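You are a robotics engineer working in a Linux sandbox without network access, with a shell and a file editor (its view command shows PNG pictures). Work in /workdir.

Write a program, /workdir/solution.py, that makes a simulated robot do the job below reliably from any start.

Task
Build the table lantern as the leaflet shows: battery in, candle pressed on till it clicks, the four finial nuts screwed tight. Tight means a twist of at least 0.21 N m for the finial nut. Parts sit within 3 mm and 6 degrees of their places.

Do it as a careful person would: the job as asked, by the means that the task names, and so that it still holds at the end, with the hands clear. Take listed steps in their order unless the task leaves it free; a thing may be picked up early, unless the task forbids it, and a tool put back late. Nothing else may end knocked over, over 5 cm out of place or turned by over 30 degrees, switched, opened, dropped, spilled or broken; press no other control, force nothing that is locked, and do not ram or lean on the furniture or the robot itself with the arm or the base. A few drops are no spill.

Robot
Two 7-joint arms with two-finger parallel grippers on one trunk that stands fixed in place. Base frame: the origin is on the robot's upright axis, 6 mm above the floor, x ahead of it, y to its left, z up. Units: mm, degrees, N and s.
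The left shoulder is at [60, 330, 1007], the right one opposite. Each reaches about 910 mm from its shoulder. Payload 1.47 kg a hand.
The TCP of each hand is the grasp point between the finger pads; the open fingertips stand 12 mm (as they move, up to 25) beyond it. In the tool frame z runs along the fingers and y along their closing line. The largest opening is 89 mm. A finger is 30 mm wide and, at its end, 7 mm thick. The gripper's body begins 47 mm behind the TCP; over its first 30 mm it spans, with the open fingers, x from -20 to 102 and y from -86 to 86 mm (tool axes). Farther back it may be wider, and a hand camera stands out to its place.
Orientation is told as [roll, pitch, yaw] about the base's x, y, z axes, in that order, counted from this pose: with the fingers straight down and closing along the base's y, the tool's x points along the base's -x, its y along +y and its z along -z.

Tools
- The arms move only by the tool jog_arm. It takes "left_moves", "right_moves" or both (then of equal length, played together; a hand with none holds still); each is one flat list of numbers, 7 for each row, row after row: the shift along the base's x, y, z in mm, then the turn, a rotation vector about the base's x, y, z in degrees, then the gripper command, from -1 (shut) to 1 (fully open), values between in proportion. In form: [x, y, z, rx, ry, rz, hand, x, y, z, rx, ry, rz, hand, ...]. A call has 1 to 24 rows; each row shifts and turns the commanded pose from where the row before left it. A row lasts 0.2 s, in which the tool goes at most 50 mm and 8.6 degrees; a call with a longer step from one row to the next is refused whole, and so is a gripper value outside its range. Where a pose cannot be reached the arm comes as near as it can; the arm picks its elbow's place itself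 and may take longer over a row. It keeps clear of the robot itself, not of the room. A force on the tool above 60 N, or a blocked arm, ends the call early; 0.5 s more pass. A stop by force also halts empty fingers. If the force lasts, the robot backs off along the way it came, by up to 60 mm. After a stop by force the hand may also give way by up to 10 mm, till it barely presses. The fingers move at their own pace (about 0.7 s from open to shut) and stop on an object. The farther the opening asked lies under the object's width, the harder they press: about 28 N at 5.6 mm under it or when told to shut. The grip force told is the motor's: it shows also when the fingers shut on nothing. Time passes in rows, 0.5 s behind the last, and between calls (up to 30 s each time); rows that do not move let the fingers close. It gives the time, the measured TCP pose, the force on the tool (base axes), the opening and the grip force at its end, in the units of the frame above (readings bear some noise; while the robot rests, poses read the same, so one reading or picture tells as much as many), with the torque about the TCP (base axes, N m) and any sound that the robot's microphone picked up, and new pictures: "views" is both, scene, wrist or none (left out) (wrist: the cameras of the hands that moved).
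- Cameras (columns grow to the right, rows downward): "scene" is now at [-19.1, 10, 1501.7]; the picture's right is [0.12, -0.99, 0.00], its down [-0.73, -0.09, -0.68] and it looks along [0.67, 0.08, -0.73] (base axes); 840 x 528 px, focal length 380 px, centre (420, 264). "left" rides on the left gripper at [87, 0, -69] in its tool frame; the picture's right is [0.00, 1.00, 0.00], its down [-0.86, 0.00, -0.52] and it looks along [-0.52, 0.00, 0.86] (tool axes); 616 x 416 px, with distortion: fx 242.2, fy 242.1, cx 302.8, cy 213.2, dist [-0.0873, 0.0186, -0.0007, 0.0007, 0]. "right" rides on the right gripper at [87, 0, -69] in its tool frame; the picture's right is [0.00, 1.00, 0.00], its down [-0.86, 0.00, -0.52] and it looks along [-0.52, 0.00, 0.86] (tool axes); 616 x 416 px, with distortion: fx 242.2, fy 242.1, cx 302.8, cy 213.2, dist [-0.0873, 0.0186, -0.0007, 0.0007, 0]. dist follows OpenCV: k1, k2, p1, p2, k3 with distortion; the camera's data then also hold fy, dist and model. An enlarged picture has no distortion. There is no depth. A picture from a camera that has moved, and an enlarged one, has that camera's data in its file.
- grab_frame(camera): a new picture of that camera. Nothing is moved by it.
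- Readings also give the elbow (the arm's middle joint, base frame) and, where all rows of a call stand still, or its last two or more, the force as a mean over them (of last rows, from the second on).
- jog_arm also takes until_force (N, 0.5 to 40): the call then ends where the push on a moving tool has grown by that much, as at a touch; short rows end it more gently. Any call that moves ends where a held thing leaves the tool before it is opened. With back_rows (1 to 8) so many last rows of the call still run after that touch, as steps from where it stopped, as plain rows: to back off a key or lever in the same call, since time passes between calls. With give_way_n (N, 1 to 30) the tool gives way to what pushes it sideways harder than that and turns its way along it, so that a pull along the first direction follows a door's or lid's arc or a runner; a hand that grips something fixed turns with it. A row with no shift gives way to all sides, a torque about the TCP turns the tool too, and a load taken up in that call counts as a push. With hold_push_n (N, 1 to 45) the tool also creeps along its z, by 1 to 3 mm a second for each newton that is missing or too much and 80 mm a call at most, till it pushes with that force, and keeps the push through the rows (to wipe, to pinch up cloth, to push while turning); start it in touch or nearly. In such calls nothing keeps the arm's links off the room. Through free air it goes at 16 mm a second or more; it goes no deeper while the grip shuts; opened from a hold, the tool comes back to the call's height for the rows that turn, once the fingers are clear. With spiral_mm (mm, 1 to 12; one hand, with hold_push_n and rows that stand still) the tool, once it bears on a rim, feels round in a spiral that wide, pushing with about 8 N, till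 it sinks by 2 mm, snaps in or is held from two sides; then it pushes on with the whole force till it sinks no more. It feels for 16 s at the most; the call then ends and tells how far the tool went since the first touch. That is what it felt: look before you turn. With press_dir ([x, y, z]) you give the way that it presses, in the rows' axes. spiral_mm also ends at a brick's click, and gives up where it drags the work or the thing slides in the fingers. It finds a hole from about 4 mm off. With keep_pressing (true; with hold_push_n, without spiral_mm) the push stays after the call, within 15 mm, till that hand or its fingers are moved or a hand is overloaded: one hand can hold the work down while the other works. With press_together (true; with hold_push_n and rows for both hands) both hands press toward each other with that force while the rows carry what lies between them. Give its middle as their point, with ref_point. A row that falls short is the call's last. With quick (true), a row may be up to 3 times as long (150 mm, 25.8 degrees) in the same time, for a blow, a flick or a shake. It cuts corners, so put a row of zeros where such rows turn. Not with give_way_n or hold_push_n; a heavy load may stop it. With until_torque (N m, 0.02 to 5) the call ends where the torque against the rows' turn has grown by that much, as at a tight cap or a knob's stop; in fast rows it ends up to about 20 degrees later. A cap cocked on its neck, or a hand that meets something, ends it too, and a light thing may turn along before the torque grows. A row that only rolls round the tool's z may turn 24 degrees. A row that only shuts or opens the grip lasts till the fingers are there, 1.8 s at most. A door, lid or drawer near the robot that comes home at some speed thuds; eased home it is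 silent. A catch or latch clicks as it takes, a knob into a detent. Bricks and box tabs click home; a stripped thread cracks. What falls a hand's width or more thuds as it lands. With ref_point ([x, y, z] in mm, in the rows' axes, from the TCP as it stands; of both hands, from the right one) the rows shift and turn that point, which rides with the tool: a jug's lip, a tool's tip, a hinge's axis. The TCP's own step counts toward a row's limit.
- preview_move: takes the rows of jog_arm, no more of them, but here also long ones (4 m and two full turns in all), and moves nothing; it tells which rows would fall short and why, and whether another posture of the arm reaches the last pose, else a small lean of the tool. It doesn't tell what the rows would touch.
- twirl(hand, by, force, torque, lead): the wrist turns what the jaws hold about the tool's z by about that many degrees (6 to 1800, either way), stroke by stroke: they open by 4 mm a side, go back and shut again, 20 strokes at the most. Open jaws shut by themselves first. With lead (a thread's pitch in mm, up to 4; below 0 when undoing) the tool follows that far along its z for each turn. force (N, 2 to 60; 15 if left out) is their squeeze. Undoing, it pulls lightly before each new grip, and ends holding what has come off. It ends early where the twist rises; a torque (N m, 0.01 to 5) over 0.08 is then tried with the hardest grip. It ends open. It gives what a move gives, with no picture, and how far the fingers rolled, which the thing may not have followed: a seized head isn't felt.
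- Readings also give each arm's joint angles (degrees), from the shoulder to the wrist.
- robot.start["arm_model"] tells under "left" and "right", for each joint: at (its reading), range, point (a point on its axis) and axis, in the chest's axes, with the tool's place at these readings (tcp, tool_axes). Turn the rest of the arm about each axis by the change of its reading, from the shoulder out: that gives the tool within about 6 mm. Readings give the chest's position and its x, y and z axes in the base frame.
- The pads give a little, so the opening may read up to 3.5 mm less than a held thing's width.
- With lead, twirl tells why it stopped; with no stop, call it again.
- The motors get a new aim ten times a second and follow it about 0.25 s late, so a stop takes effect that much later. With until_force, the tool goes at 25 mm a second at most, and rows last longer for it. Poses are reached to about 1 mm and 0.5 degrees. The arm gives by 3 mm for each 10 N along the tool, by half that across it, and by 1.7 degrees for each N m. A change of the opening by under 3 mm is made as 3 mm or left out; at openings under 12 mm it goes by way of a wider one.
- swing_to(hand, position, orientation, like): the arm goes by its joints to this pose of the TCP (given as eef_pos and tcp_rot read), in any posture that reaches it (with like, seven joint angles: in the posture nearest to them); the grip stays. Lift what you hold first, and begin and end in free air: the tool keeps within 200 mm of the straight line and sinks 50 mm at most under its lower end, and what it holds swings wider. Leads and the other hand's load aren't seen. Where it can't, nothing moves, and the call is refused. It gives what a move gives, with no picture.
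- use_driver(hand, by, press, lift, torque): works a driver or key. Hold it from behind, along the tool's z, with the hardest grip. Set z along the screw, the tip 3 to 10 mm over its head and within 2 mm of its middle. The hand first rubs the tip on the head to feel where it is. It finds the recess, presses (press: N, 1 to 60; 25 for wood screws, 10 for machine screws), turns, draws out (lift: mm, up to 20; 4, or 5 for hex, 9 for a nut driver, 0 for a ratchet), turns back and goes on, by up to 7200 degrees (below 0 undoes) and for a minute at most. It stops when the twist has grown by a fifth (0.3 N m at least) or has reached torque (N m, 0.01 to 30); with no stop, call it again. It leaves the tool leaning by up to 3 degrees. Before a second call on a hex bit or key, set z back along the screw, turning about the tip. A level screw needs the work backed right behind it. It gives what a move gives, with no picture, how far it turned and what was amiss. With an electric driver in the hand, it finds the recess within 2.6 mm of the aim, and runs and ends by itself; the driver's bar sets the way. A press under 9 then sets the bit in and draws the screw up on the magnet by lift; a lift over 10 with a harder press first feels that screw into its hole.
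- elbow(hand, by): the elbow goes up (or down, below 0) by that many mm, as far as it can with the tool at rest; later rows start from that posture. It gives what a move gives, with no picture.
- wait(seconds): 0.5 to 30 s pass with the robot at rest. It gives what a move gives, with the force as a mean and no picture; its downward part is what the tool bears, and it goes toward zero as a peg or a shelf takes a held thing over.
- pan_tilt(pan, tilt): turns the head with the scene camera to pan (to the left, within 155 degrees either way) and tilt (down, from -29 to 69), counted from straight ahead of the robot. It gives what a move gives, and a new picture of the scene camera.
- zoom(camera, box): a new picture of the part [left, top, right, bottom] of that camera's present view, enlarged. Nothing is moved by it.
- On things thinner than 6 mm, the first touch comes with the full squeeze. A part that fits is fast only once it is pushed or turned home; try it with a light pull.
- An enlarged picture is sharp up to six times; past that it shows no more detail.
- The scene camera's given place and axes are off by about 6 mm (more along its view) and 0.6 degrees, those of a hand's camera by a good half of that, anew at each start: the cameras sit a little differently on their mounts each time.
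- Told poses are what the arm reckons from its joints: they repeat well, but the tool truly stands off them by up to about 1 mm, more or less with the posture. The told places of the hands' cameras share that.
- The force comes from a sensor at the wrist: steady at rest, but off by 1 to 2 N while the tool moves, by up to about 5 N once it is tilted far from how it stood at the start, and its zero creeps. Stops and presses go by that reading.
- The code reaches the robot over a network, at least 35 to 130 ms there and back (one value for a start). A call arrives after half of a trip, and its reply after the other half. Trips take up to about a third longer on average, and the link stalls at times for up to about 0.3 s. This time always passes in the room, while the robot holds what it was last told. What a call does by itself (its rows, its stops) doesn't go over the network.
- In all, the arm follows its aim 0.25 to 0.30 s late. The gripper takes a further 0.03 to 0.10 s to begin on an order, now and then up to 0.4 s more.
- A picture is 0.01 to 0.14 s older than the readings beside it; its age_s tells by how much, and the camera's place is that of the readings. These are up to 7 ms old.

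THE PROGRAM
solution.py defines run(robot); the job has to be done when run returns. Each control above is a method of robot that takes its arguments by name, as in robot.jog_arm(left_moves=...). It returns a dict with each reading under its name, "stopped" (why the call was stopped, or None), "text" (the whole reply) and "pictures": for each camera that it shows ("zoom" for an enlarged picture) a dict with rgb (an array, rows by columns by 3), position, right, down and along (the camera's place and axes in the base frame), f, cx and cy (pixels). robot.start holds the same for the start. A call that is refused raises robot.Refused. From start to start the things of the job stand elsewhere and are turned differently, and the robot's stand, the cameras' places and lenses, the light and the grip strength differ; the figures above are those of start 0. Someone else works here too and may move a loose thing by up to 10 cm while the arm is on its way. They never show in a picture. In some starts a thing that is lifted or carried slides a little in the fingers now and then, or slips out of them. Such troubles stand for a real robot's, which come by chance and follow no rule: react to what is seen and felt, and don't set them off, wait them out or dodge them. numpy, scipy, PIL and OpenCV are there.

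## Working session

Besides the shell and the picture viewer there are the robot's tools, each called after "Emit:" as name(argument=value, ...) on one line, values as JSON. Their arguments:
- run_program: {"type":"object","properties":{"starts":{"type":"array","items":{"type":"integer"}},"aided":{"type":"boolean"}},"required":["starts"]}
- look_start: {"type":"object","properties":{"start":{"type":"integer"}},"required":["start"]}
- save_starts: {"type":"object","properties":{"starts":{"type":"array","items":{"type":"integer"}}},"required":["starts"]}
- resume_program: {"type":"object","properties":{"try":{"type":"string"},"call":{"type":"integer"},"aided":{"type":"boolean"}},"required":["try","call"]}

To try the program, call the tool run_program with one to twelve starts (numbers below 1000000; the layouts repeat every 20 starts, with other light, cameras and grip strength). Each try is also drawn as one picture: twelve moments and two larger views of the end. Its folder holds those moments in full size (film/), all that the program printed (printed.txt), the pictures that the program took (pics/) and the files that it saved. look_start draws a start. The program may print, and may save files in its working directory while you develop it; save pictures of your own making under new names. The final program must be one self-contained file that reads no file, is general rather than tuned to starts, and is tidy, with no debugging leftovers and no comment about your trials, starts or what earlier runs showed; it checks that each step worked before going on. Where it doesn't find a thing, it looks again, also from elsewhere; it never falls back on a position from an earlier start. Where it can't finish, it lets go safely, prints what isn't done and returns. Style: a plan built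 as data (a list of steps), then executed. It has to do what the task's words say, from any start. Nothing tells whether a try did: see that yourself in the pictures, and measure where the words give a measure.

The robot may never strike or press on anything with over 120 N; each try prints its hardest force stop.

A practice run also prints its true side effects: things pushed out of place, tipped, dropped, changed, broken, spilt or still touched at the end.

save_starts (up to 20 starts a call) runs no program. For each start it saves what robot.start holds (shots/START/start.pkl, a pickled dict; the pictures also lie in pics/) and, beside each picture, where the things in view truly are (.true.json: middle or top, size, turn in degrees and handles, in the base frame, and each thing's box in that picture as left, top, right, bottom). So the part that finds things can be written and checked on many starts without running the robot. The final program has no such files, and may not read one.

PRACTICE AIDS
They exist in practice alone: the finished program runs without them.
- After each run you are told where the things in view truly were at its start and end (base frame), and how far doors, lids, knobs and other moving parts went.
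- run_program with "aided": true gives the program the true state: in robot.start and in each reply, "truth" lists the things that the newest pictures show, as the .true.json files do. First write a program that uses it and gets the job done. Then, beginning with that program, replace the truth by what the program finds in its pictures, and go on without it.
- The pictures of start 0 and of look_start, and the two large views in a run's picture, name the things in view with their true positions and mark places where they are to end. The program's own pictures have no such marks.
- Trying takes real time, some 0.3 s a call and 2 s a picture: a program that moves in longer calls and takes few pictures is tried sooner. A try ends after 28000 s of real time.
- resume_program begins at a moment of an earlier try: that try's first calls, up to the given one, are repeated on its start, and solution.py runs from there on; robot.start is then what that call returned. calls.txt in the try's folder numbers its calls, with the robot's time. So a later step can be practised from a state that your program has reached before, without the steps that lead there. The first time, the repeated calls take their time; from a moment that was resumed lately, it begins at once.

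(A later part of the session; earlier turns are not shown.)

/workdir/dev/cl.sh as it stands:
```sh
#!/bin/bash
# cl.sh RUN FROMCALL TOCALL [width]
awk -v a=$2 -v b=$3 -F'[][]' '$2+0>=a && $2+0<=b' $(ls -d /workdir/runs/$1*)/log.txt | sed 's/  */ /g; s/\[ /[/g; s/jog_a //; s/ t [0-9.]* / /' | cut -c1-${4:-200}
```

```bash
cd /workdir/dev; cp sol_v7.py ../solution.py; N=$(grep "STEP 19" ../runs/067_start54/log.txt | sed 's/\[\([0-9]*\)\].*/\1/'); ./cl.sh 067_start54 $((N+10)) 9999 260 | grep -v "track lantern (\(36\|130\)" | cut -c1-260 | head -90
```

```text
[845] . l 13 [-56.5 -199.1 198.6] [637.7, 75.6, 996.4] [-0.2, 0.1, 152.4] F [-0.2, -0.2, 0.1] w 22.8 
[849] fit lantern sup [0.45 0.76 0.67] [587.72 22.37 743.93 -0. 0. 2. ] moved [-0.3 0.09 -0.17 -0. 0. 0.04]
[849] best nut 1 sup 0.78 [0.79 0.76 0.35] moved [-0.42 0.36 -0.59 0.3 -0.37 0. ]
[850] . l 9 [0.8 -0. -21.5] {'until_force': 5} [639.2, 75.4, 974.0] [0.4, -0.4, 151.8] F [-0.4, 0.0, -0.2] w 22.8 
[854] fit lantern sup [0.66 0.79 0.66] [588.37 22.09 744. -0. -0. 2.12] moved [0.64 -0.3 -0.1 -0. -0. 0.12]
[854] best nut 1 sup 0.78 [0.81 0.59 0.45] moved [0.14 -0.05 0.18 -0.02 0.5 0. ]
[854] fit nut sup [0.82 0.73 0.73] [638.78 75.75 945.83 0.06 0.6 -28.39] moved [0.3 0.05 0.27 0.04 0.06 0. ]
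[854] fit body sup [0.81 0.8 0.82] [588.34 22.2 744.42 -0. -0. 2.06] moved [-0.02 0.1 0.42 0. 0. -0.05]
[855] . l 3 [-0.6 0.4 -10.4] {'until_force': 5} [638.7, 75.7, 963.7] [0.2, 0.1, 152.3] F [-0.2, 0.2, 0.0] w 22.8 
[856] . l 1 [0. 0. 0.] [638.7, 75.7, 963.4] [0.2, 0.1, 152.3] F [-0.2, 0.1, -0.2] w 22.8 
[856] aimed [0.19 0.08 14.81 0.11 0.09 0.04]
[857] . l 8 [0. 0. -12.] {'until_force': 3.5} [638.8, 75.9, 955.1] [0.1, 0.1, 152.3] F [-0.4, 0.2, 0.5] w 22.8 STOP 8 (left hand): on the row's line, as far along as the tool got
[857] lower 3 [0.18 0.35 6.51 0.21 0.09 0.04] [-0.2 0.1 0.7]
[858] . l 1 [0. 0. 0.] [638.8, 75.9, 955.1] [0.1, 0.1, 152.3] F [0.0, 0.1, 0.3] w 36.0 
[859] . l 3 [0. 0. 43.3] [638.0, 75.8, 998.2] [0.1, 0.2, 152.3] F [-0.1, 0.0, 0.1] w 36.0 
[863] fit lantern sup [0.57 0.78 0.65] [588.25 21.96 744.13 -0. 0. 2.04] moved [-0.1 -0.23 0.03 -0. 0. -0.02]
[863] best nut 4 sup 0.83 [0.84 0.87 0.73] moved [0.21 -0.16 6.59 0.03 -0.11 -0. ]
[863] inspect finial nut [0.28 0.09 6.88 0.03 -0.11 0.02]
[864] . l 2 [0.3 -0.2 -3.9] [638.3, 76.1, 994.9] [0.1, 0.1, 152.3] F [-0.1, -0.1, 0.4] w 36.0 
[865] . l 1 [0. 0. 5.] [638.2, 76.0, 999.1] [0.1, 0.2, 152.3] F [-0.3, 0.3, 0.2] w 36.0 
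[869] fit lantern sup [0.56 0.78 0.64] [588.31 21.94 744.01 0. -0. 2.05] moved [0.05 -0.03 -0.09 0. -0. 0.01]
[869] best nut 4 sup 0.83 [0.85 0.87 0.73] moved [0.3 0.02 6.82 -0.04 -0.08 -0. ]
[869] inspect finial nut [0.26 0.04 6.93 -0.04 -0.08 -0.01]
[870] . l 14 [0.1 -0.2 -45.3] {'until_force': 5} [638.8, 76.0, 954.3] [0.1, 0.1, 151.8] F [0.1, 0.4, 0.3] w 36.0 
[871] . l 1 [0. 0. 0.] [638.8, 75.9, 954.7] [0.1, 0.1, 151.8] F [0.1, 0.2, 0.2] w 36.0 
[872] . twirl l 1 [0. 0. 0.] {'by': 1800, 'force': 20, 'torque': 0.12, 'lead': 1.0} [638.7, 75.7, 952.0] [0.0, 0.1, -18.5] F [0.0, 0.2, 0.3] w 35.2 fingers rolled: 1070.0 | strokes: 7
[873] . twirl l 1 [0. 0. 0.] {'by': 1800, 'force': 20, 'torque': 0.12, 'lead': 1.0} [639.2, 74.1, 950.5] [0.2, 0.2, -18.7] F [0.3, 0.2, 0.3] w 35.2 fingers rolled: 1080.0 | strokes: 7
[874] . twirl l 1 [0. 0. 0.] {'by': 1800, 'force': 20, 'torque': 0.12, 'lead': 1.0} [639.2, 74.1, 950.1] [0.0, 0.2, 122.0] F [0.2, 0.2, 0.3] w 35.2 fingers rolled: 32.0 | strokes: 2 | stopped: the twist at the wrist rose to the torque asked for
[875] . l 13 [0. 0. 0.] [639.6, 73.9, 950.3] [-0.1, 0.2, -154.0] F [0.2, 0.1, 0.0] w 35.2 
[876] . l 1 [0. 0. 0.] [639.5, 74.0, 950.4] [-0.1, 0.2, -154.0] F [-0.3, 0.7, 0.3] w 22.8 
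[877] . l 3 [0. 0. 0.] [639.5, 74.0, 950.4] [-0.1, 0.2, -157.6] F [-0.6, 0.0, 0.7] w 22.8 
[878] . l 3 [0. 0. 0.] [639.9, 74.1, 950.4] [-0.1, 0.3, -161.5] F [1.1, -0.3, 0.3] w 22.8 
[879] . l 3 [0. 0. 0.] [638.9, 74.0, 950.3] [-0.1, 0.3, -165.5] F [-0.7, 0.3, 0.6] w 22.8 
[883] track lantern (12, 6) sup 0.67 [0.55 0.73 0.7 ] [587.99 20.99 744.41 0. 0. 1.27] moved [-0.35 -0.93 0.31 0. 0. -0.78]
[884] . l 3 [0. 0. 0.] [639.2, 74.1, 950.3] [-0.1, 0.3, -169.4] F [1.3, -0.4, 0.2] w 22.8 
[885] . l 3 [0. 0. 0.] [639.2, 74.0, 950.2] [-0.1, 0.3, -173.4] F [0.9, -0.4, 0.3] w 22.8 
[886] . l 3 [0. 0. 0.] [639.2, 74.0, 950.2] [-0.1, 0.3, -177.6] F [-0.1, 0.2, 0.2] w 22.8 
[890] track lantern (12, 6) sup 0.67 [0.57 0.72 0.7 ] [587.89 20.87 744.51 0. 0. 1.34] moved [-0.1 -0.12 0.41 0. 0. 0.06]
[891] . l 3 [0. 0. 0.] [639.3, 74.0, 950.2] [-0.1, 0.4, 178.6] F [0.8, -0.9, 0.1] w 22.8 
[892] . l 3 [0. 0. 0.] [639.3, 74.0, 950.2] [-0.1, 0.4, 174.1] F [0.0, 0.2, 0.1] w 22.8 
[893] . l 3 [0. 0. 0.] [639.4, 73.9, 950.2] [-0.1, 0.4, 170.3] F [0.0, -0.6, 0.3] w 22.5 
[897] track lantern (12, 6) sup 0.68 [0.58 0.73 0.69] [587.97 20.92 744.38 0. 0. 1.35] moved [0.08 0.05 0.28 0. 0. 0.02]
[898] . l 3 [0. 0. 0.] [639.0, 74.1, 950.2] [0.0, 0.2, 166.4] F [1.0, -0.5, 0.4] w 22.5 
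[899] . l 3 [0. 0. 0.] [638.8, 74.1, 950.2] [-0.1, 0.2, 162.5] F [0.1, 0.1, 0.4] w 22.8 
[900] . l 3 [0. 0. 0.] [638.9, 74.1, 950.2] [0.0, 0.2, 158.4] F [0.1, -0.5, 0.4] w 22.8 
[904] track lantern (12, 6) sup 0.68 [0.55 0.7 0.69] [587.76 20.7 744.35 0. 0. 1.31] moved [-0.21 -0.21 0.25 0. 0. -0.05]
[904] twists [0. 0.16 0.26 0.25 0.19 0.18 0.25 0.2 0.17 0.13 0.12 0.2 0.2 ]
[904] along -0.7448109211269696
[905] . l 1 [0. 0. 0.] [638.9, 74.1, 950.1] [-0.1, 0.2, 158.1] F [0.2, -0.1, 0.2] w 35.5 
[906] . l 13 [0. 0. 0.] [639.0, 73.8, 950.2] [0.1, 0.1, -154.0] F [-0.1, -0.1, 0.2] w 35.5 
[907] . l 1 [0. 0. 0.] [639.1, 73.9, 950.1] [0.0, 0.1, -154.0] F [1.3, -0.5, 0.2] w 22.8 
[908] . l 2 [0.3 -0.2 0. ] [639.1, 74.0, 950.1] [0.0, 0.1, -154.0] F [1.1, 0.2, 0.2] w 22.8 
[909] . l 8 [0. 0. 0.] {'until_torque': 0.27} [639.1, 74.0, 950.1] [0.0, 0.1, -157.0] F [0.3, 0.3, 0.3] w 22.5 STOP 2 (left hand): the torque grew by the amount asked; the commanded pose is now the measured one
[910] . l 6 [0. 0. 0.] [640.0, 74.5, 950.0] [-0.1, 0.3, 108.0] F [0.3, 0.3, 0.3] w 22.5 
[911] . l 1 [0. 0. 0.] [639.4, 73.9, 949.9] [-0.1, 0.3, 107.4] F [0.1, 0.1, 0.3] w 35.5 
[912] . l 13 [0. 0. 0.] [638.8, 73.7, 950.1] [0.1, 0.2, -153.7] F [0.0, 0.0, 0.2] w 35.5 
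[913] . l 1 [0. 0. 0.] [639.0, 73.5, 950.4] [0.2, 0.2, -153.7] F [1.0, -0.8, 0.2] w 22.8 
[914] . l 2 [0.2 -0.2 0. ] [638.9, 73.6, 950.4] [0.1, 0.2, -153.7] F [-0.7, -0.3, 1.7] w 22.8 
[915] . l 6 [0. 0. 0.] [639.0, 71.9, 950.4] [0.2, 0.3, 110.5] F [-2.4, -2.1, 0.5] w 22.8 
[916] . l 1 [0. 0. 0.] [639.3, 73.7, 950.3] [0.2, 0.3, 110.4] F [-0.1, 0.2, 0.3] w 36.5 
[917] . l 13 [0. 0. 0.] [639.5, 74.0, 949.9] [0.1, -0.1, -153.8] F [0.1, 0.1, 0.2] w 36.5 
[918] . l 1 [0. 0. 0.] [639.7, 73.6, 950.2] [0.1, -0.1, -153.9] F [0.8, -1.1, 0.6] w 22.5 
[919] . l 2 [0.2 -0.3 0. ] [639.8, 73.6, 950.2] [0.1, -0.1, -153.9] F [0.5, -0.7, 0.6] w 22.5 
[920] . l 6 [0. 0. 0.] [639.0, 71.8, 950.1] [0.2, 0.2, 110.4] F [-2.2, -3.3, 0.5] w 22.8 
[920] stroke 0.27
[921] . l 1 [0. 0. 0.] [639.7, 73.6, 950.0] [0.2, 0.3, 110.2] F [0.1, -0.1, 0.1] w 36.5 
[925] track lantern (12, 6) sup 0.19 [0.19 0.18 0.17] [587.91 20.7 743.5 -0. -0. 0.83] moved [0.15 -0.01 -0.6 -0. -0. -0.48]
[934] . l 3 [0. 0. 48.3] [639.4, 73.1, 998.7] [0.2, 0.3, 110.2] F [0.1, 0.1, 0.2] w 36.5 
[938] fit lantern sup [0.91 0.58 0.61] [564.66 76.08 744.29 0. -0. 42.54] moved [-0.28 -0.53 0.19 0. -0. -0.02]
[938] best nut 4 sup 0.24 [0.15 0.3 0.19] moved [0.43 1.22 3.87 -1.75 -0.29 -0. ]
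[938] SAY finial nut 2 tight: the finial nut is not on its seat
[939] . l 1 [0. 0. 0.] [639.5, 73.2, 998.6] [0.2, 0.3, 110.2] F [0.2, 0.1, 0.0] w 48.5 
[940] . l 1 [0. 0. 14.7] [639.3, 73.5, 1012.6] [0.2, 0.3, 110.2] F [0.2, 0.1, 0.1] w 48.5 
[941] . l 24 [-219.6 341.7 80.9] [419.7, 416.7, 1093.6] [5.3, -31.5, -80.0] F [0.4, 0.6, 0.5] w 48.5 
[942] . l 2 [-9.5 14.9 3.5] [410.2, 431.1, 1097.9] [-0.2, -33.1, -70.2] F [-0.1, 0.3, 0.4] w 48.5 
[943] . swing l 1 [0. 0. 0.] [409.9, 429.7, 1096.7] [-0.1, -33.1, -70.2] F [0.1, 0.5, 0.4] w 48.5 
[944] . l 1 [0. 0. 0.] [409.7, 430.0, 1096.8] [-0.1, -33.1, -70.2] F [0.0, 0.5, 0.6] w 88.5 
[948] track lantern (12, 6) sup 0.69 [0.66 0.6 0.68] [564.89 76.93 744.25 0. -0. 42.25] moved [0.74 0.47 0.15 0. -0. -0.29]
[952] track body (12, 6) sup 0.78 [0.76 0.73 0.63] [654.08 331.76 744.3 0. 0. -0.52] moved [0.6 1.7 0.2 0. 0. -0.73]
[956] track body (12, 6) sup 0.65 [0.37 0.37 0.52] [653.32 -222.39 744.15 0. 0. 6.15] moved [0.06 -0.35 0.05 0. 0. 0.04]
[961] . l 24 [134.9 -250.1 -36.6] [545.1, 180.6, 1060.2] [16.5, 9.7, 162.9] F [0.0, 0.2, 0.4] w 88.5 
[962] . l 10 [89.9 -166.7 -24.4] [635.0, 13.6, 1037.4] [0.4, 10.2, 86.5] F [0.1, 0.3, 0.2] w 88.5 
[965] . l 12 [-5.3 66. 5.3] [630.5, 80.4, 1042.0] [-0.1, 24.9, 156.1] F [0.4, -0.5, 0.1] w 88.5 
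[967] best body 13 sup 0.39 [0.29 0.4 0. 0. ] moved [-24.11 -3.91 48.8 13.95 -53.04 -151.84]
[967] best body 13 sup 0.86 [0.86 0. 0.64 0.87] moved [-1.24 1.95 0.69 8.35 12.96 -0. ]
[967] best body 13 sup 0.35 [0.47 0.19 0. 0. ] moved [-1.07 -3.76 6.44 -11.25 8.79 76.27]
[967] best body 13 sup 0.29 [0. 0.23 0. 0. ] moved [-0.21 9.12 -0.96 -8.81 12.24 -0.01]
[967] best body 13 sup 0.37 [0. 0.2 0.35 0.53] moved [-2.6 -7.15 6.3 -20.68 23.08 -22.82]
[967] best body 13 sup 0.29 [0. 0. 0.15 0.31] moved [-0.46 4.22 7.99 73.38 33.36 11.69]
[967] best body 13 sup 0.22 [0. 0.11 0. 0. ] moved [-18.45 -8.84 27.4 11.51 -30.99 1.11]
```

```bash
cd /workdir/dev; ./cl.sh 067_start37 0 9999 200 | grep -E "SAY|STEP|way|shove|best body 1[0-9] " | cut -c1-160 | tail -22; tail -3 ../runs/067_start37/log.txt | cut -c1-200; ls -l --time-style=full-iso ../runs/067_start37/dbg_0[234]*best* | awk '{print $7,$9}' | cut -c1-8,40- | tail -16; ls -l --time-style=full-iso ../runs/067_start37/calls.txt; echo; N=$(grep "passed its limit" ../runs/067_start50/log.txt | sed 's/\[\([0-9]*\)\].*/\1/'); ./cl.sh 067_start50 $((N-3)) $((N+2)) 330
```

```text
[349] best body 10 sup 0.46 [0.45 0. 0.25 0.44] moved [-28.19 -32.85 -13.01 32.21 99.82 109.25]
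[349] best body 10 sup 0.00 [0.24 0.24 0.29 0.55] moved [0.94 0.57 2.73 2.88 6.81 0. ]
[349] best body 10 sup 0.00 [0.2 0. 0.65 0. ] moved [4.92 3.69 1.87 7.53 -12.5 -0. ]
[353] best body 11 sup 0.85 [0.9 0.63 0.53 0.83] moved [0.43 -0.13 -0.01 -0.06 -0.57 -0. ]
[353] SAY battery in: the battery lies where it cannot be gripped
[384] best body 10 sup 0.88 [0.73 0. 0.7 0.86] moved [-0.71 1.08 1.18 6.15 7.35 -0. ]
[384] best body 10 sup 0.45 [0.41 0. 0.2 0.37] moved [-19.06 24.85 18.51 -170.46 55.19 -15.07]
[384] best body 10 sup 0.88 [0.73 0. 0.7 0.86] moved [-16.22 -8.81 50.54 -79.22 55.43 -61.05]
[384] best body 10 sup 0.00 [0.24 0.29 0.46 0.22] moved [-0.61 -1.98 0.65 -7.21 5.85 0. ]
[384] best body 10 sup 0.40 [0.09 0. 0.4 0.45] moved [-18.5 17. 30.76 62.35 166.11 -3.25]
[384] best body 10 sup 0.00 [0.19 0.02 0.08 0. ] moved [-3. -2.78 -0.92 0.29 5.77 -0. ]
[384] best body 10 sup 0.88 [0.74 0. 0.65 0.86] moved [-0.65 0.29 1.23 0.12 0.91 -0. ]
[388] best body 12 sup 0.82 [0.69 0.5 0.73 0.88] moved [0.18 0.25 0.65 0.02 0.14 -0.01]
[388] SAY battery in: the battery lies where it cannot be gripped
[418] best body 10 sup 0.38 [0.21 0. 0.18 0.31] moved [-18.3 23.39 -13.66 -50.91 -68.59 -69.68]
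[418] best body 10 sup 0.87 [0.79 0. 0.68 0.86] moved [1.51 -4.12 -34.5 54.15 -76.42 -122.21]
[418] best body 10 sup 0.41 [0.2 0.53 0.32 0.36] moved [6.39 -0.03 4.4 -13.25 -4.55 88.86]
[418] best body 10 sup 0.00 [0.19 0.21 0.44 0.35] moved [2.05 1.13 3.19 -5.55 -6.36 -0. ]
[418] best body 10 sup 0.54 [0.29 0.25 0.23 0.92] moved [1.37 3.33 14.63 16.38 -161.87 31.69]
[418] best body 10 sup 0.87 [0.79 0. 0.68 0.86] moved [-0.7 -0.17 -0.31 0.33 0.63 0. ]
[422] best body 12 sup 0.85 [0.88 0.75 0.61 0.83] moved [-0.19 0.1 0.16 -0.33 -0.26 -0. ]
[422] SAY battery in: the battery lies where it cannot be gripped
[446]   . jog_a l 24 [ 151.1 -246.4  -49.1]  t 977.8 [560.8, 184.5, 1048.2] [12.8, 11.3, 151.4] F [-1.4, 0.6, -0.8] w 88.8 
[447]   . jog_a l 8 [  71.1 -115.9  -23.1]  t 980.8 [631.4, 68.3, 1026.4] [0.0, 10.0, 91.1] F [-1.3, 0.3, -0.4] w 88.8 
[450]   . jog_a l 12 [-8.2 65.6  5.9]  t 985.9 [623.8, 133.5, 1031.8] [0.0, 24.9, 160.6] F [-1.6, 0.3, -0.3] w 88.8 
11:17:23dbg_0212_best.jpg
11:17:46dbg_0216_best.jpg
11:20:29dbg_0247_best.jpg
11:20:52dbg_0251_best.jpg
11:23:58dbg_0281_best.jpg
11:24:21dbg_0285_best.jpg
11:28:25dbg_0315_best.jpg
11:28:46dbg_0319_best.jpg
11:31:29dbg_0349_best.jpg
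11:31:52dbg_0353_best.jpg
11:34:30dbg_0384_best.jpg
11:34:56dbg_0388_best.jpg
11:37:36dbg_0418_best.jpg
11:37:58dbg_0422_best.jpg
-rw-r--r-- 1 agent agent 7979 1970-01-01 00:00:00.000000000 +0000 ../runs/067_start37/calls.txt

[945] . l 2 [0.1 -0.5 0. ] [715.8, 291.2, 774.4] [-0.1, 0.2, 179.9] F [-0.3, -0.4, 0.4] w 36.0 
[946] . l 2 [-0.6 0.1 -0.1] [714.4, 291.1, 774.3] [-0.1, 0.1, 179.9] F [-0.1, -0.4, 0.7] w 36.0 
[947] . l 1 [0. 0. 0.] [714.5, 291.1, 774.4] [-0.1, 0.2, 179.9] F [-0.1, -0.4, 0.7] w 22.8 
[948] . l 3 [0. 0. 14.] [715.3, 291.4, 787.0] [-0.2, 0.6, 179.9] F [-0.6, -0.7, 4.9] w 25.2 stops so far: 1, the hardest at 60 N | STOP 3 (left hand): the force on the tool passed its limit at 60 N (the readings are from after the stop); the commanded pose is now the measured one
[949] . l 13 [-83.4 -197.6 200.5] [630.9, 94.7, 983.9] [-0.1, -0.4, 150.4] F [-0.5, -0.1, -0.6] w 14.8 stops so far: 1, the hardest at 60 N
```

```bash
cd /workdir/dev; wc -l src/*.py; cat src/70_seat.py
```

```text
    23 src/00_head.py
   274 src/10_geometry.py
   207 src/20_kit.py
   299 src/30_vision.py
   334 src/40_robot.py
   264 src/50_job.py
   150 src/55_find.py
   192 src/60_take.py
   241 src/65_push.py
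   403 src/70_seat.py
    91 src/90_plan.py
  2478 total
# ---------------------------------------------------------------- taking, carrying and putting down

LOOPS = (1.0, 1.5, 2.0, 2.5, 3.0)   # radii with which a blocked part feels for its way


def take(job, way):
    """Picks the part up."""
    part, kind, hand = way.part, way.part.kind, job.use(way.hand)
    near = approach(part.straightened @ way.take @ inv(way.hold))
    bottom, top = np.sort(part.corners[:, 2])[[0, -1]] - carry(near, hand.body(near, way.gape).shape.skin)[:, 2].min()
    hand.travel(hand.eased(shift(z=max(top + 22, bottom + 85)) @ near, way.hold[:3, 3]), job.things(), way.gape)
    sight_loose(job, part)
    pose = part.straightened @ way.take
    tool = pose @ inv(way.hold)
    near = shift(*kind.height * (part.pose - part.straightened)[:3, 2]) @ approach(tool)
    if not hand.follow([hand.eased(shift(z=top + 6) @ near, way.hold[:3, 3]), near, *stretch(near, tool)], 5, until_force=5):
        hand.settle(tool, tolerance=0.5)
    arrived = norm(step_between(hand.pose, tool)) < 3
    if arrived:
        hand.grip(0)
    if not way.width - 4 < hand.opening < way.width + 2:
        hand.failures.append(tool)
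        hand.grip(way.gape)
        hand.follow([approach(hand.pose)], 10)
        job.lose(part)
        raise Setback(f"the fingers {'did not close on' if arrived else 'met something beside'} the {kind.name}")
    job.loose.remove(part)
    job.way, hand.load, hand.hold = way, part, inv(hand.pose) @ pose
    hand.hold[1, 3] = way.hold[1, 3]
    hand.move(14 * UP, 5)


def sight_hold(job, hand, views):
    """Measures how the part sits in the fingers; it may have slid down or swung between the pads."""
    part, pads = hand.load, hand.pose @ shift(z=17)
    part.pose = hand.pose @ hand.hold
    spread, pivot = np.array([2, 0.6, 2, 0.8, 2, 0.8 * (part.kind.fold > 0)]), carry(inv(part.pose), pads[:3, 3])
    for drops, swings in (((0,), (0,)), ((-4, 0, 4, 8, 12), (-8, -4, 0, 4, 8))):
        starts = [shift(z=-drop) @ pads @ turn(y=swing) @ inv(pads) @ hand.pose @ hand.hold for drop in drops for swing in swings]
        part.pose = hand.pose @ hand.hold
        share = fit_best(views, part, starts, job.things(), spread, 2.5, pivot)
        if share > 0.7:
            break
    hand.hold = inv(hand.pose) @ part.pose
    part.expect(0.3 * spread, pivot)


def sight_lantern(job, views, others):
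    """Fits the lantern, and the far cameras to it."""
    lantern = job.lantern
    lantern.pose = upright(*lantern.place[:2], job.table.place[2], yaw_of(lantern.pose))
    fit(views, [lantern.expect((1.5, 1.5, 0.6, 0, 0, 0.6))], others, slack=3)
    if support(views, lantern, others, least=0) < SEEN:
        raise Setback("the lantern is not where it was")
    for view in views:
        view.sag.expect(view.sag.spread / 4)


def sight_rack(job, views, held):
    """Fits the rack, which slides at the lightest touch; returns how it has moved."""
    rack = job.stores["rack"]
    before = rack.pose
    if track(views, rack, [held, *job.things()], 8, 2, STANDING) < SEEN:
        rack.pose = before
    return carry_along(job, rack, before)


def sight_load(job, hand, seat, close):
    """Measures the held part and the lantern in the same pictures; from close by, only the mouth of the guide counts."""
    part, lantern = hand.load, job.lantern
    mouth = carry(seat @ shift(z=part.kind.gates[0]), part.shape.corners[::2])
    views = job.views(np.r_[part.corners, carry(lantern.pose, mouth)], 14)
    sight_lantern(job, views, [part, *job.loose])
    sight_hold(job, hand, views)
    if close:
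        near = Body(lantern.shape.between(mouth.min(0) - 20, mouth.max(0) + 20), lantern.pose, (1, 1, 0.6, 0, 0, 0.3))
        for view in views[1:]:
            view.sag.expect(FAR_SAG)
        fit(views, [part, near], job.loose, slack=1.2)
        lantern.pose, hand.hold = near.pose, inv(hand.pose) @ part.pose


def tool_over(hand, target, height):
    """The tool's pose that holds its load this high over the target."""
    return hand.eased(shift(z=height) @ target @ inv(hand.hold), hand.hold[:3, 3])


def aim(hand, target, height):
    goal = tool_over(hand, target, height)
    if hand.follow([goal], 4, until_force=5):
        raise Setback(f"the {hand.load.kind.name} met something on its way down")
    hand.settle(goal, hand.hold[:3, 3])
    hand.tare = hand.force
    log("aimed", to_vector(inv(target) @ hand.load.pose))


def bring_over(job, way, seat):
    """Sets the held part exactly over the mouth of its guide."""
    hand, lantern, gate = way.hand, job.lantern, way.part.kind.gates[0]
    clear, put = lantern.shape.corners[-1, 2] + 20 - seat[2, 3], None
    while put is None or not np.allclose(put, way.put):
        put = way.put
        hand.travel(tool_over(hand, lantern.pose @ seat @ put, clear), job.things())
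        sight_load(job, hand, seat @ put, close=False)
        if way.part.shape.apart(way.hold, hand.hold) > 3:
            way.hold = hand.hold
            plan_put(job, way, seat)
    descent = [tool_over(hand, lantern.pose @ seat @ put, height) for height in np.linspace(clear, gate + 14, 5)]
    if hand.follow(descent, 5, until_force=5):
        raise Setback(f"the {way.part.kind.name} met something on its way down")
    sight_load(job, hand, seat @ put, close=True)
    aim(hand, lantern.pose @ seat @ put, gate + 3)


def wriggle(hand, radius, guided):
    """Presses lightly and leads the held part's foot round a small loop; a guided part is swayed about the grip."""
    start, foot = hand.pose, hand.load.place
    size = norm(hand.load.shape.corners[-1, :2])
    poses = []
    for index in range(11):
        offset = carry(turn(z=45 * index + 100 * radius), (radius * (0 < index < 10), 0, 0))
        twist = min(30 * radius / size, 2.5) * np.sin(0.4 * np.pi * index) * (hand.load.kind.fold > 0)
        sway = np.degrees(np.cross(offset, UP) / (start[2, 3] - foot[2])) if guided else np.zeros(3)
        poses.append(stepped(start, np.r_[offset * (not guided) - 2 * UP, sway + twist * UP]))
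    hand.follow(poses)


def lower(hand, target, gates, goal, enough):
    """Lowers the held part toward the goal's height over the target, slowly at each gate.

    Where it is blocked above the height that is enough, it feels for its way. Returns the height that it got to."""
    part, blocked_at, tries = hand.load, np.inf, 0
    while True:
        hand.relax()
        height, steps = part.place[2] - target[2, 3], []
        while height > goal or not steps:
            pace = 1 if any(-2 < height - gate < 8 for gate in (*gates, 0)) else min(5, max(1, height - goal))
            steps.append(np.r_[0, 0, -pace, 0, 0, 0])
            height -= pace
        hand.jog(steps, until_force=3.5)
        height = part.place[2] - target[2, 3]
        log("lower", goal, to_vector(inv(target) @ part.pose), hand.force - hand.tare)
        if height < enough:
            return height
        blocked_at, tries = height, 0 if height < blocked_at - 2 else tries + 1
        if tries == len(LOOPS):
            raise Setback(f"the {part.kind.name} does not go in")
        hand.relax()
        wriggle(hand, LOOPS[tries], guided=part.kind is POST and height < 60)


def lay_aside(job):
    """Lays the held part on a roomy spot of the table, however it comes to rest there."""
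    hand, part = job.busy, job.busy.load
    spots = carry(job.table.pose, [(x, y, 20) for x in (90, 130, 170) for y in range(-600, 601, 40)])
    spots = [spot for spot in spots if hand.slack(shift(*spot) @ DOWN) > 3 * MARGIN]
    rooms = np.min([thing.gaps(spots) for thing in job.things(job.table)], axis=0)
    spot = best_of((min(room, 110) - abs(spot[1] - hand.shoulder[1]) / 20, spot) for room, spot in zip(rooms, spots))
    if spot is None:
        raise Setback(f"there is no room to put the {part.kind.name} down")
    hand.travel(shift(*spot + 160 * UP) @ pointing(hand.outward(spot)), job.things())
    hand.move(-180 * UP, 5, until_force=4)
    hand.let_go()
    job.lost.append(part)
    job.way = None


def put_down(job, seat=None):
    """Puts the held part on a free spot, from which it can be taken anew for this seat."""
    way, hand, part = job.way, job.way.hand, job.way.part
    rest = plan_rest(job, way, free_spots(job, part, True), seat) or plan_rest(job, way, free_spots(job, part, False), seat)
    if rest is None or len(job.blocked) > 1:
        job.blocked = []
        lay_aside(job)
        raise Setback(f"the {part.kind.name} could not be put down neatly")
    spot, pose = rest
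    gate = 10 * (part.kind.store == "rack")
    hand.travel(tool_over(hand, pose, gate + 25), job.things())
    views = job.views(part.corners)
    sight_hold(job, hand, views)
    if gate and tilt_of(spot) < 1:
        spot, pose = sight_rack(job, views, part) @ [spot, pose]
    try:
        aim(hand, pose, gate + 4)
        lower(hand, pose, (gate,), goal=-5, enough=5)
    except Setback:
        job.blocked.append(spot)
        raise
    hand.let_go()
    part.pose = spot
    job.loose.insert(0, part)
    job.way = None


def get_at(job, kind, seat):
    """Takes a part of this kind, or pushes one toward where it can be taken.

    One that lies by the lantern comes first, one on which another leans or lies last."""
    def layer(part):
        return min(tilt_of(part.pose), 40), part.middle[2]

    def rank(part):
        bears = any(layer(other) > layer(part) and other.gap([part], 3) < 3 for other in waiting)
        return bears, part.gap([job.lantern]) > 15

    waiting = job.waiting(kind)
    if not waiting:
        job.lost, job.missing = job.lost + job.missing, []
        return take_stock(job)
    for _, group in itertools.groupby(sorted(waiting, key=rank), rank):
        parts = list(group)
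        way = choose_way(job, parts, seat)
        if way:
            log("way", way.hand.side, to_vector(way.hold), "direct" * (way.put is not None))
            return take(job, way)
        for part in sorted(parts, key=lambda part: part.stands):
            push = Pusher(job, part).first_push()
            if push:
                return shove(job, part, push)
    job.lose(waiting[0])
    job.forgive()
    raise Setback(f"the {kind.name} lies where it cannot be gripped")


def fetch(job, kind, seat):
    """Gets a part of this kind into a grip in which it can be seated."""
    for _ in range(24):
        if job.way is None:
            get_at(job, kind, seat)
        elif job.way.put is None:
            put_down(job, seat)
        else:
            return job.way
    raise Impasse(f"the {kind.name} cannot be gripped for its seat")


# ---------------------------------------------------------------- seating and fastening

TIGHT = 0.21        # N m
SNUG = 0.27         # N m, the twist aimed at
FIRM = 48.0         # N, enough for any push fit
SEATED = 2.0        # mm


def set_home(job, way, seat):
    """Guides the part down to its seat, or as far as the hand can follow it."""
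    hand, kind = way.hand, way.part.kind
    if way.fall:
        lower(hand, job.lantern.pose @ seat, kind.gates, goal=way.fall, enough=kind.fall + 6)
    elif lower(hand, job.lantern.pose @ seat, kind.gates, goal=-6, enough=6) > SEATED:
        sight_load(job, hand, seat, close=False)
        lower(hand, job.lantern.pose @ seat, kind.gates, goal=-6, enough=SEATED)


def set_on(job, way, seat):
    """Sets the part on what it is to be fastened to."""
    gates = way.part.kind.gates
    lower(way.hand, job.lantern.pose @ seat, gates, goal=gates[0] - 9, enough=gates[0] - 2)


def start_in(job, way, seat):
    """Starts the battery in its tight ring."""
    way.hand.move(-6 * UP, 1, until_force=3)
    way.hand.press(9)


def inspect(job, part, seat):
    """Looks how high a part that has been let go sits over its seat; it counts as lost if it is not there."""
    lantern, kind = job.lantern, part.kind
    if job.busy:
        job.busy.rise(lantern.place[2] + max(lantern.shape.corners[-1, 2], seat[2, 3] + kind.height + 8) + 42)
    starts = [lantern.pose @ seat @ shift(z=height) for height in np.arange(0, min(kind.gates[0], 70) + 2, 4)]
    last, part.pose = part.pose, starts[0]
    views = job.views(np.r_[part.corners, carry(starts[-1], part.shape.corners)], 25)
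    sight_lantern(job, views, [part, *job.loose])
    if fit_best(views, part, starts, job.things(), (0.7, 0.7, 2, 1, 1, 1.5 * (kind.fold > 0)), 2) < CLEARLY_SEEN - 0.02:
        part.pose, job.way = last, None
        job.lost.append(part)
        raise Setback(f"the {kind.name} is not on its seat")
    log("inspect", kind.name, to_vector(inv(lantern.pose @ seat) @ part.pose))
    return (inv(lantern.pose @ seat) @ part.pose)[2, 3]


def come_onto(job, part, seat, opening, tips):
    """Brings an upright hand over a placed part, with its fingertips so high above the part's underside."""
    hold = inv(shift(*part.kind.grips[0][:2], tips) @ DOWN @ shift(z=-fingertips(opening)))
    target = upright(*(job.lantern.pose @ seat)[:2, 3], part.place[2], yaw_of(job.lantern.pose @ seat))
    for hand in sorted(job.hands, key=lambda hand: hand is not job.busy):
        spin = best_of((merit(job, Way(part, hand, hold), target @ spin, 4), spin) for spin in part.kind.turns)
        if spin is not None:
            break
    else:
        raise Setback(f"no hand can get at the {part.kind.name}")
    clear = max(job.lantern.corners[-1, 2], part.corners[:, 2].max()) + 15 - target[2, 3] - tips
    job.use(hand).travel(hand.eased(shift(z=clear) @ target @ spin @ inv(hold), hold[:3, 3]), [*job.things(), part])
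    hand.grip(max(opening, 30))
    height = inspect(job, part, seat)
    tool = job.lantern.pose @ seat @ shift(z=height) @ spin @ inv(hold)
    hand.grip(opening)
    if hand.follow([hand.eased(shift(z=rise) @ tool, hold[:3, 3]) for rise in np.linspace(clear, 0, 5)], 5, until_force=5):
        raise Setback(f"the fingers met something above the {part.kind.name}")
    hand.settle(tool, hold[:3, 3], tolerance=0.5)
    hand.tare = hand.force
    return hand


def press_on_top(job, part, seat, opening, top, force, done=lambda: False):
    """Presses with the fingertips on the part, top mm above its underside."""
    hand = come_onto(job, part, seat, opening, top + 5)
    hand.move(-10 * UP, 1.5, until_force=4)
    hand.press(force, done)
    hand.move(8 * UP, 4)


def nudge(job, part, seat, height):
    """Helps a part down that has stuck short of its seat."""
    press_on_top(job, part, seat, 9 * (part.kind is POST), part.kind.height, 12)


def press_in(job, part, seat, height):
    press_on_top(job, part, seat, 0, 21, FIRM)


def click_on(job, part, seat, height):
    def clicked():
        return any(word in sound for sound in job.link.sounds for word in ("snap", "click"))
    if not clicked() or height > SEATED:
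        press_on_top(job, part, seat, 20, 55, FIRM, clicked)
    if not clicked():
        raise Setback("the candle does not click")


def turning(degrees, rows=1):
    return [np.r_[0, 0, 0, -degrees * UP]] * rows


def regrip_nut(hand):
    """Turns the open hand back and takes the hardest grip; returns the torque that it read before."""
    hand.grip(NUT.width + NUT.play)
    hand.jog(turning(min(hand.roll(hand.pose) - 50, 0) / 12, 12) + turning(0))
    idle = hand.torque[2]
    hand.grip(0)
    hand.relax()
    return idle


def tighten(job, hand):
    """Turns the nut on by small steps and returns the most twist that it has borne.

    It stops where the lantern turns along. Where the pads slip early, they hold better in a long brisk stroke."""
    idle, twists, yaw = regrip_nut(hand), [0.0], yaw_of(job.lantern.pose)
    for step in range(1, 13):
        hand.jog(turning(4) + turning(0, 2))
        twists.append(hand.torque[2] - idle)
        if step % 3 == 0:
            relocate(job, job.lantern, "lantern")
        if np.mean(twists[-2:]) >= SNUG or abs(wrap(yaw_of(job.lantern.pose) - yaw)) > 4:
            log("twists", np.array(twists))
            log("along", wrap(yaw_of(job.lantern.pose) - yaw))
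            return max(twists)
    log("twists", np.array(twists))
    log("along", wrap(yaw_of(job.lantern.pose) - yaw))
    for asked in (SNUG, TIGHT + 0.03, TIGHT + 0.01):
        regrip_nut(hand)
        if max(twists) < asked and "torque" in str(hand.jog(turning(8, 8), until_torque=asked)):
            twists.append(asked)
        hand.jog(turning(16, 6))
    log("stroke", max(twists))
    return max(twists)


def screw_tight(job, part, seat, height):
    """Runs the nut down its thread and tightens it."""
    hand = come_onto(job, part, seat, NUT.width + NUT.play, NUT.tips)
    for _ in range(4):
        if job.link("twirl", hand=hand.side, by=1800, force=20, torque=0.12, lead=1.0)["stopped"]:
            break
    twist = tighten(job, hand)
    hand.grip(NUT.width + NUT.play)
    relocate(job, job.lantern, "lantern")
    if twist < TIGHT:
        raise Setback(f"the nut bears only {twist:.2f} N m")


def mount(job, kind, index, insert, fasten):
    """Fetches a part, seats it, fastens it and checks it; after a setback it goes on from where the part is."""
    seat = kind.seats[index]
    way = fetch(job, kind, seat)
    part = way.part
    if way.hand.load is not None:
        bring_over(job, way, seat)
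        job.link.sounds.clear()
        way.placed = True
        insert(job, way, seat @ way.put)
        way.hand.let_go()
    height = inspect(job, part, seat)
    if fasten is not nudge or height > SEATED:
        fasten(job, part, seat, height)
        if inspect(job, part, seat) > SEATED:
            raise Setback(f"the {kind.name} does not sit down on its seat")
    job.lantern.shape = Shape().include(job.lantern.shape).include(kind.shape, seat)
    job.seated.append((kind, seat))
    job.way = None
```

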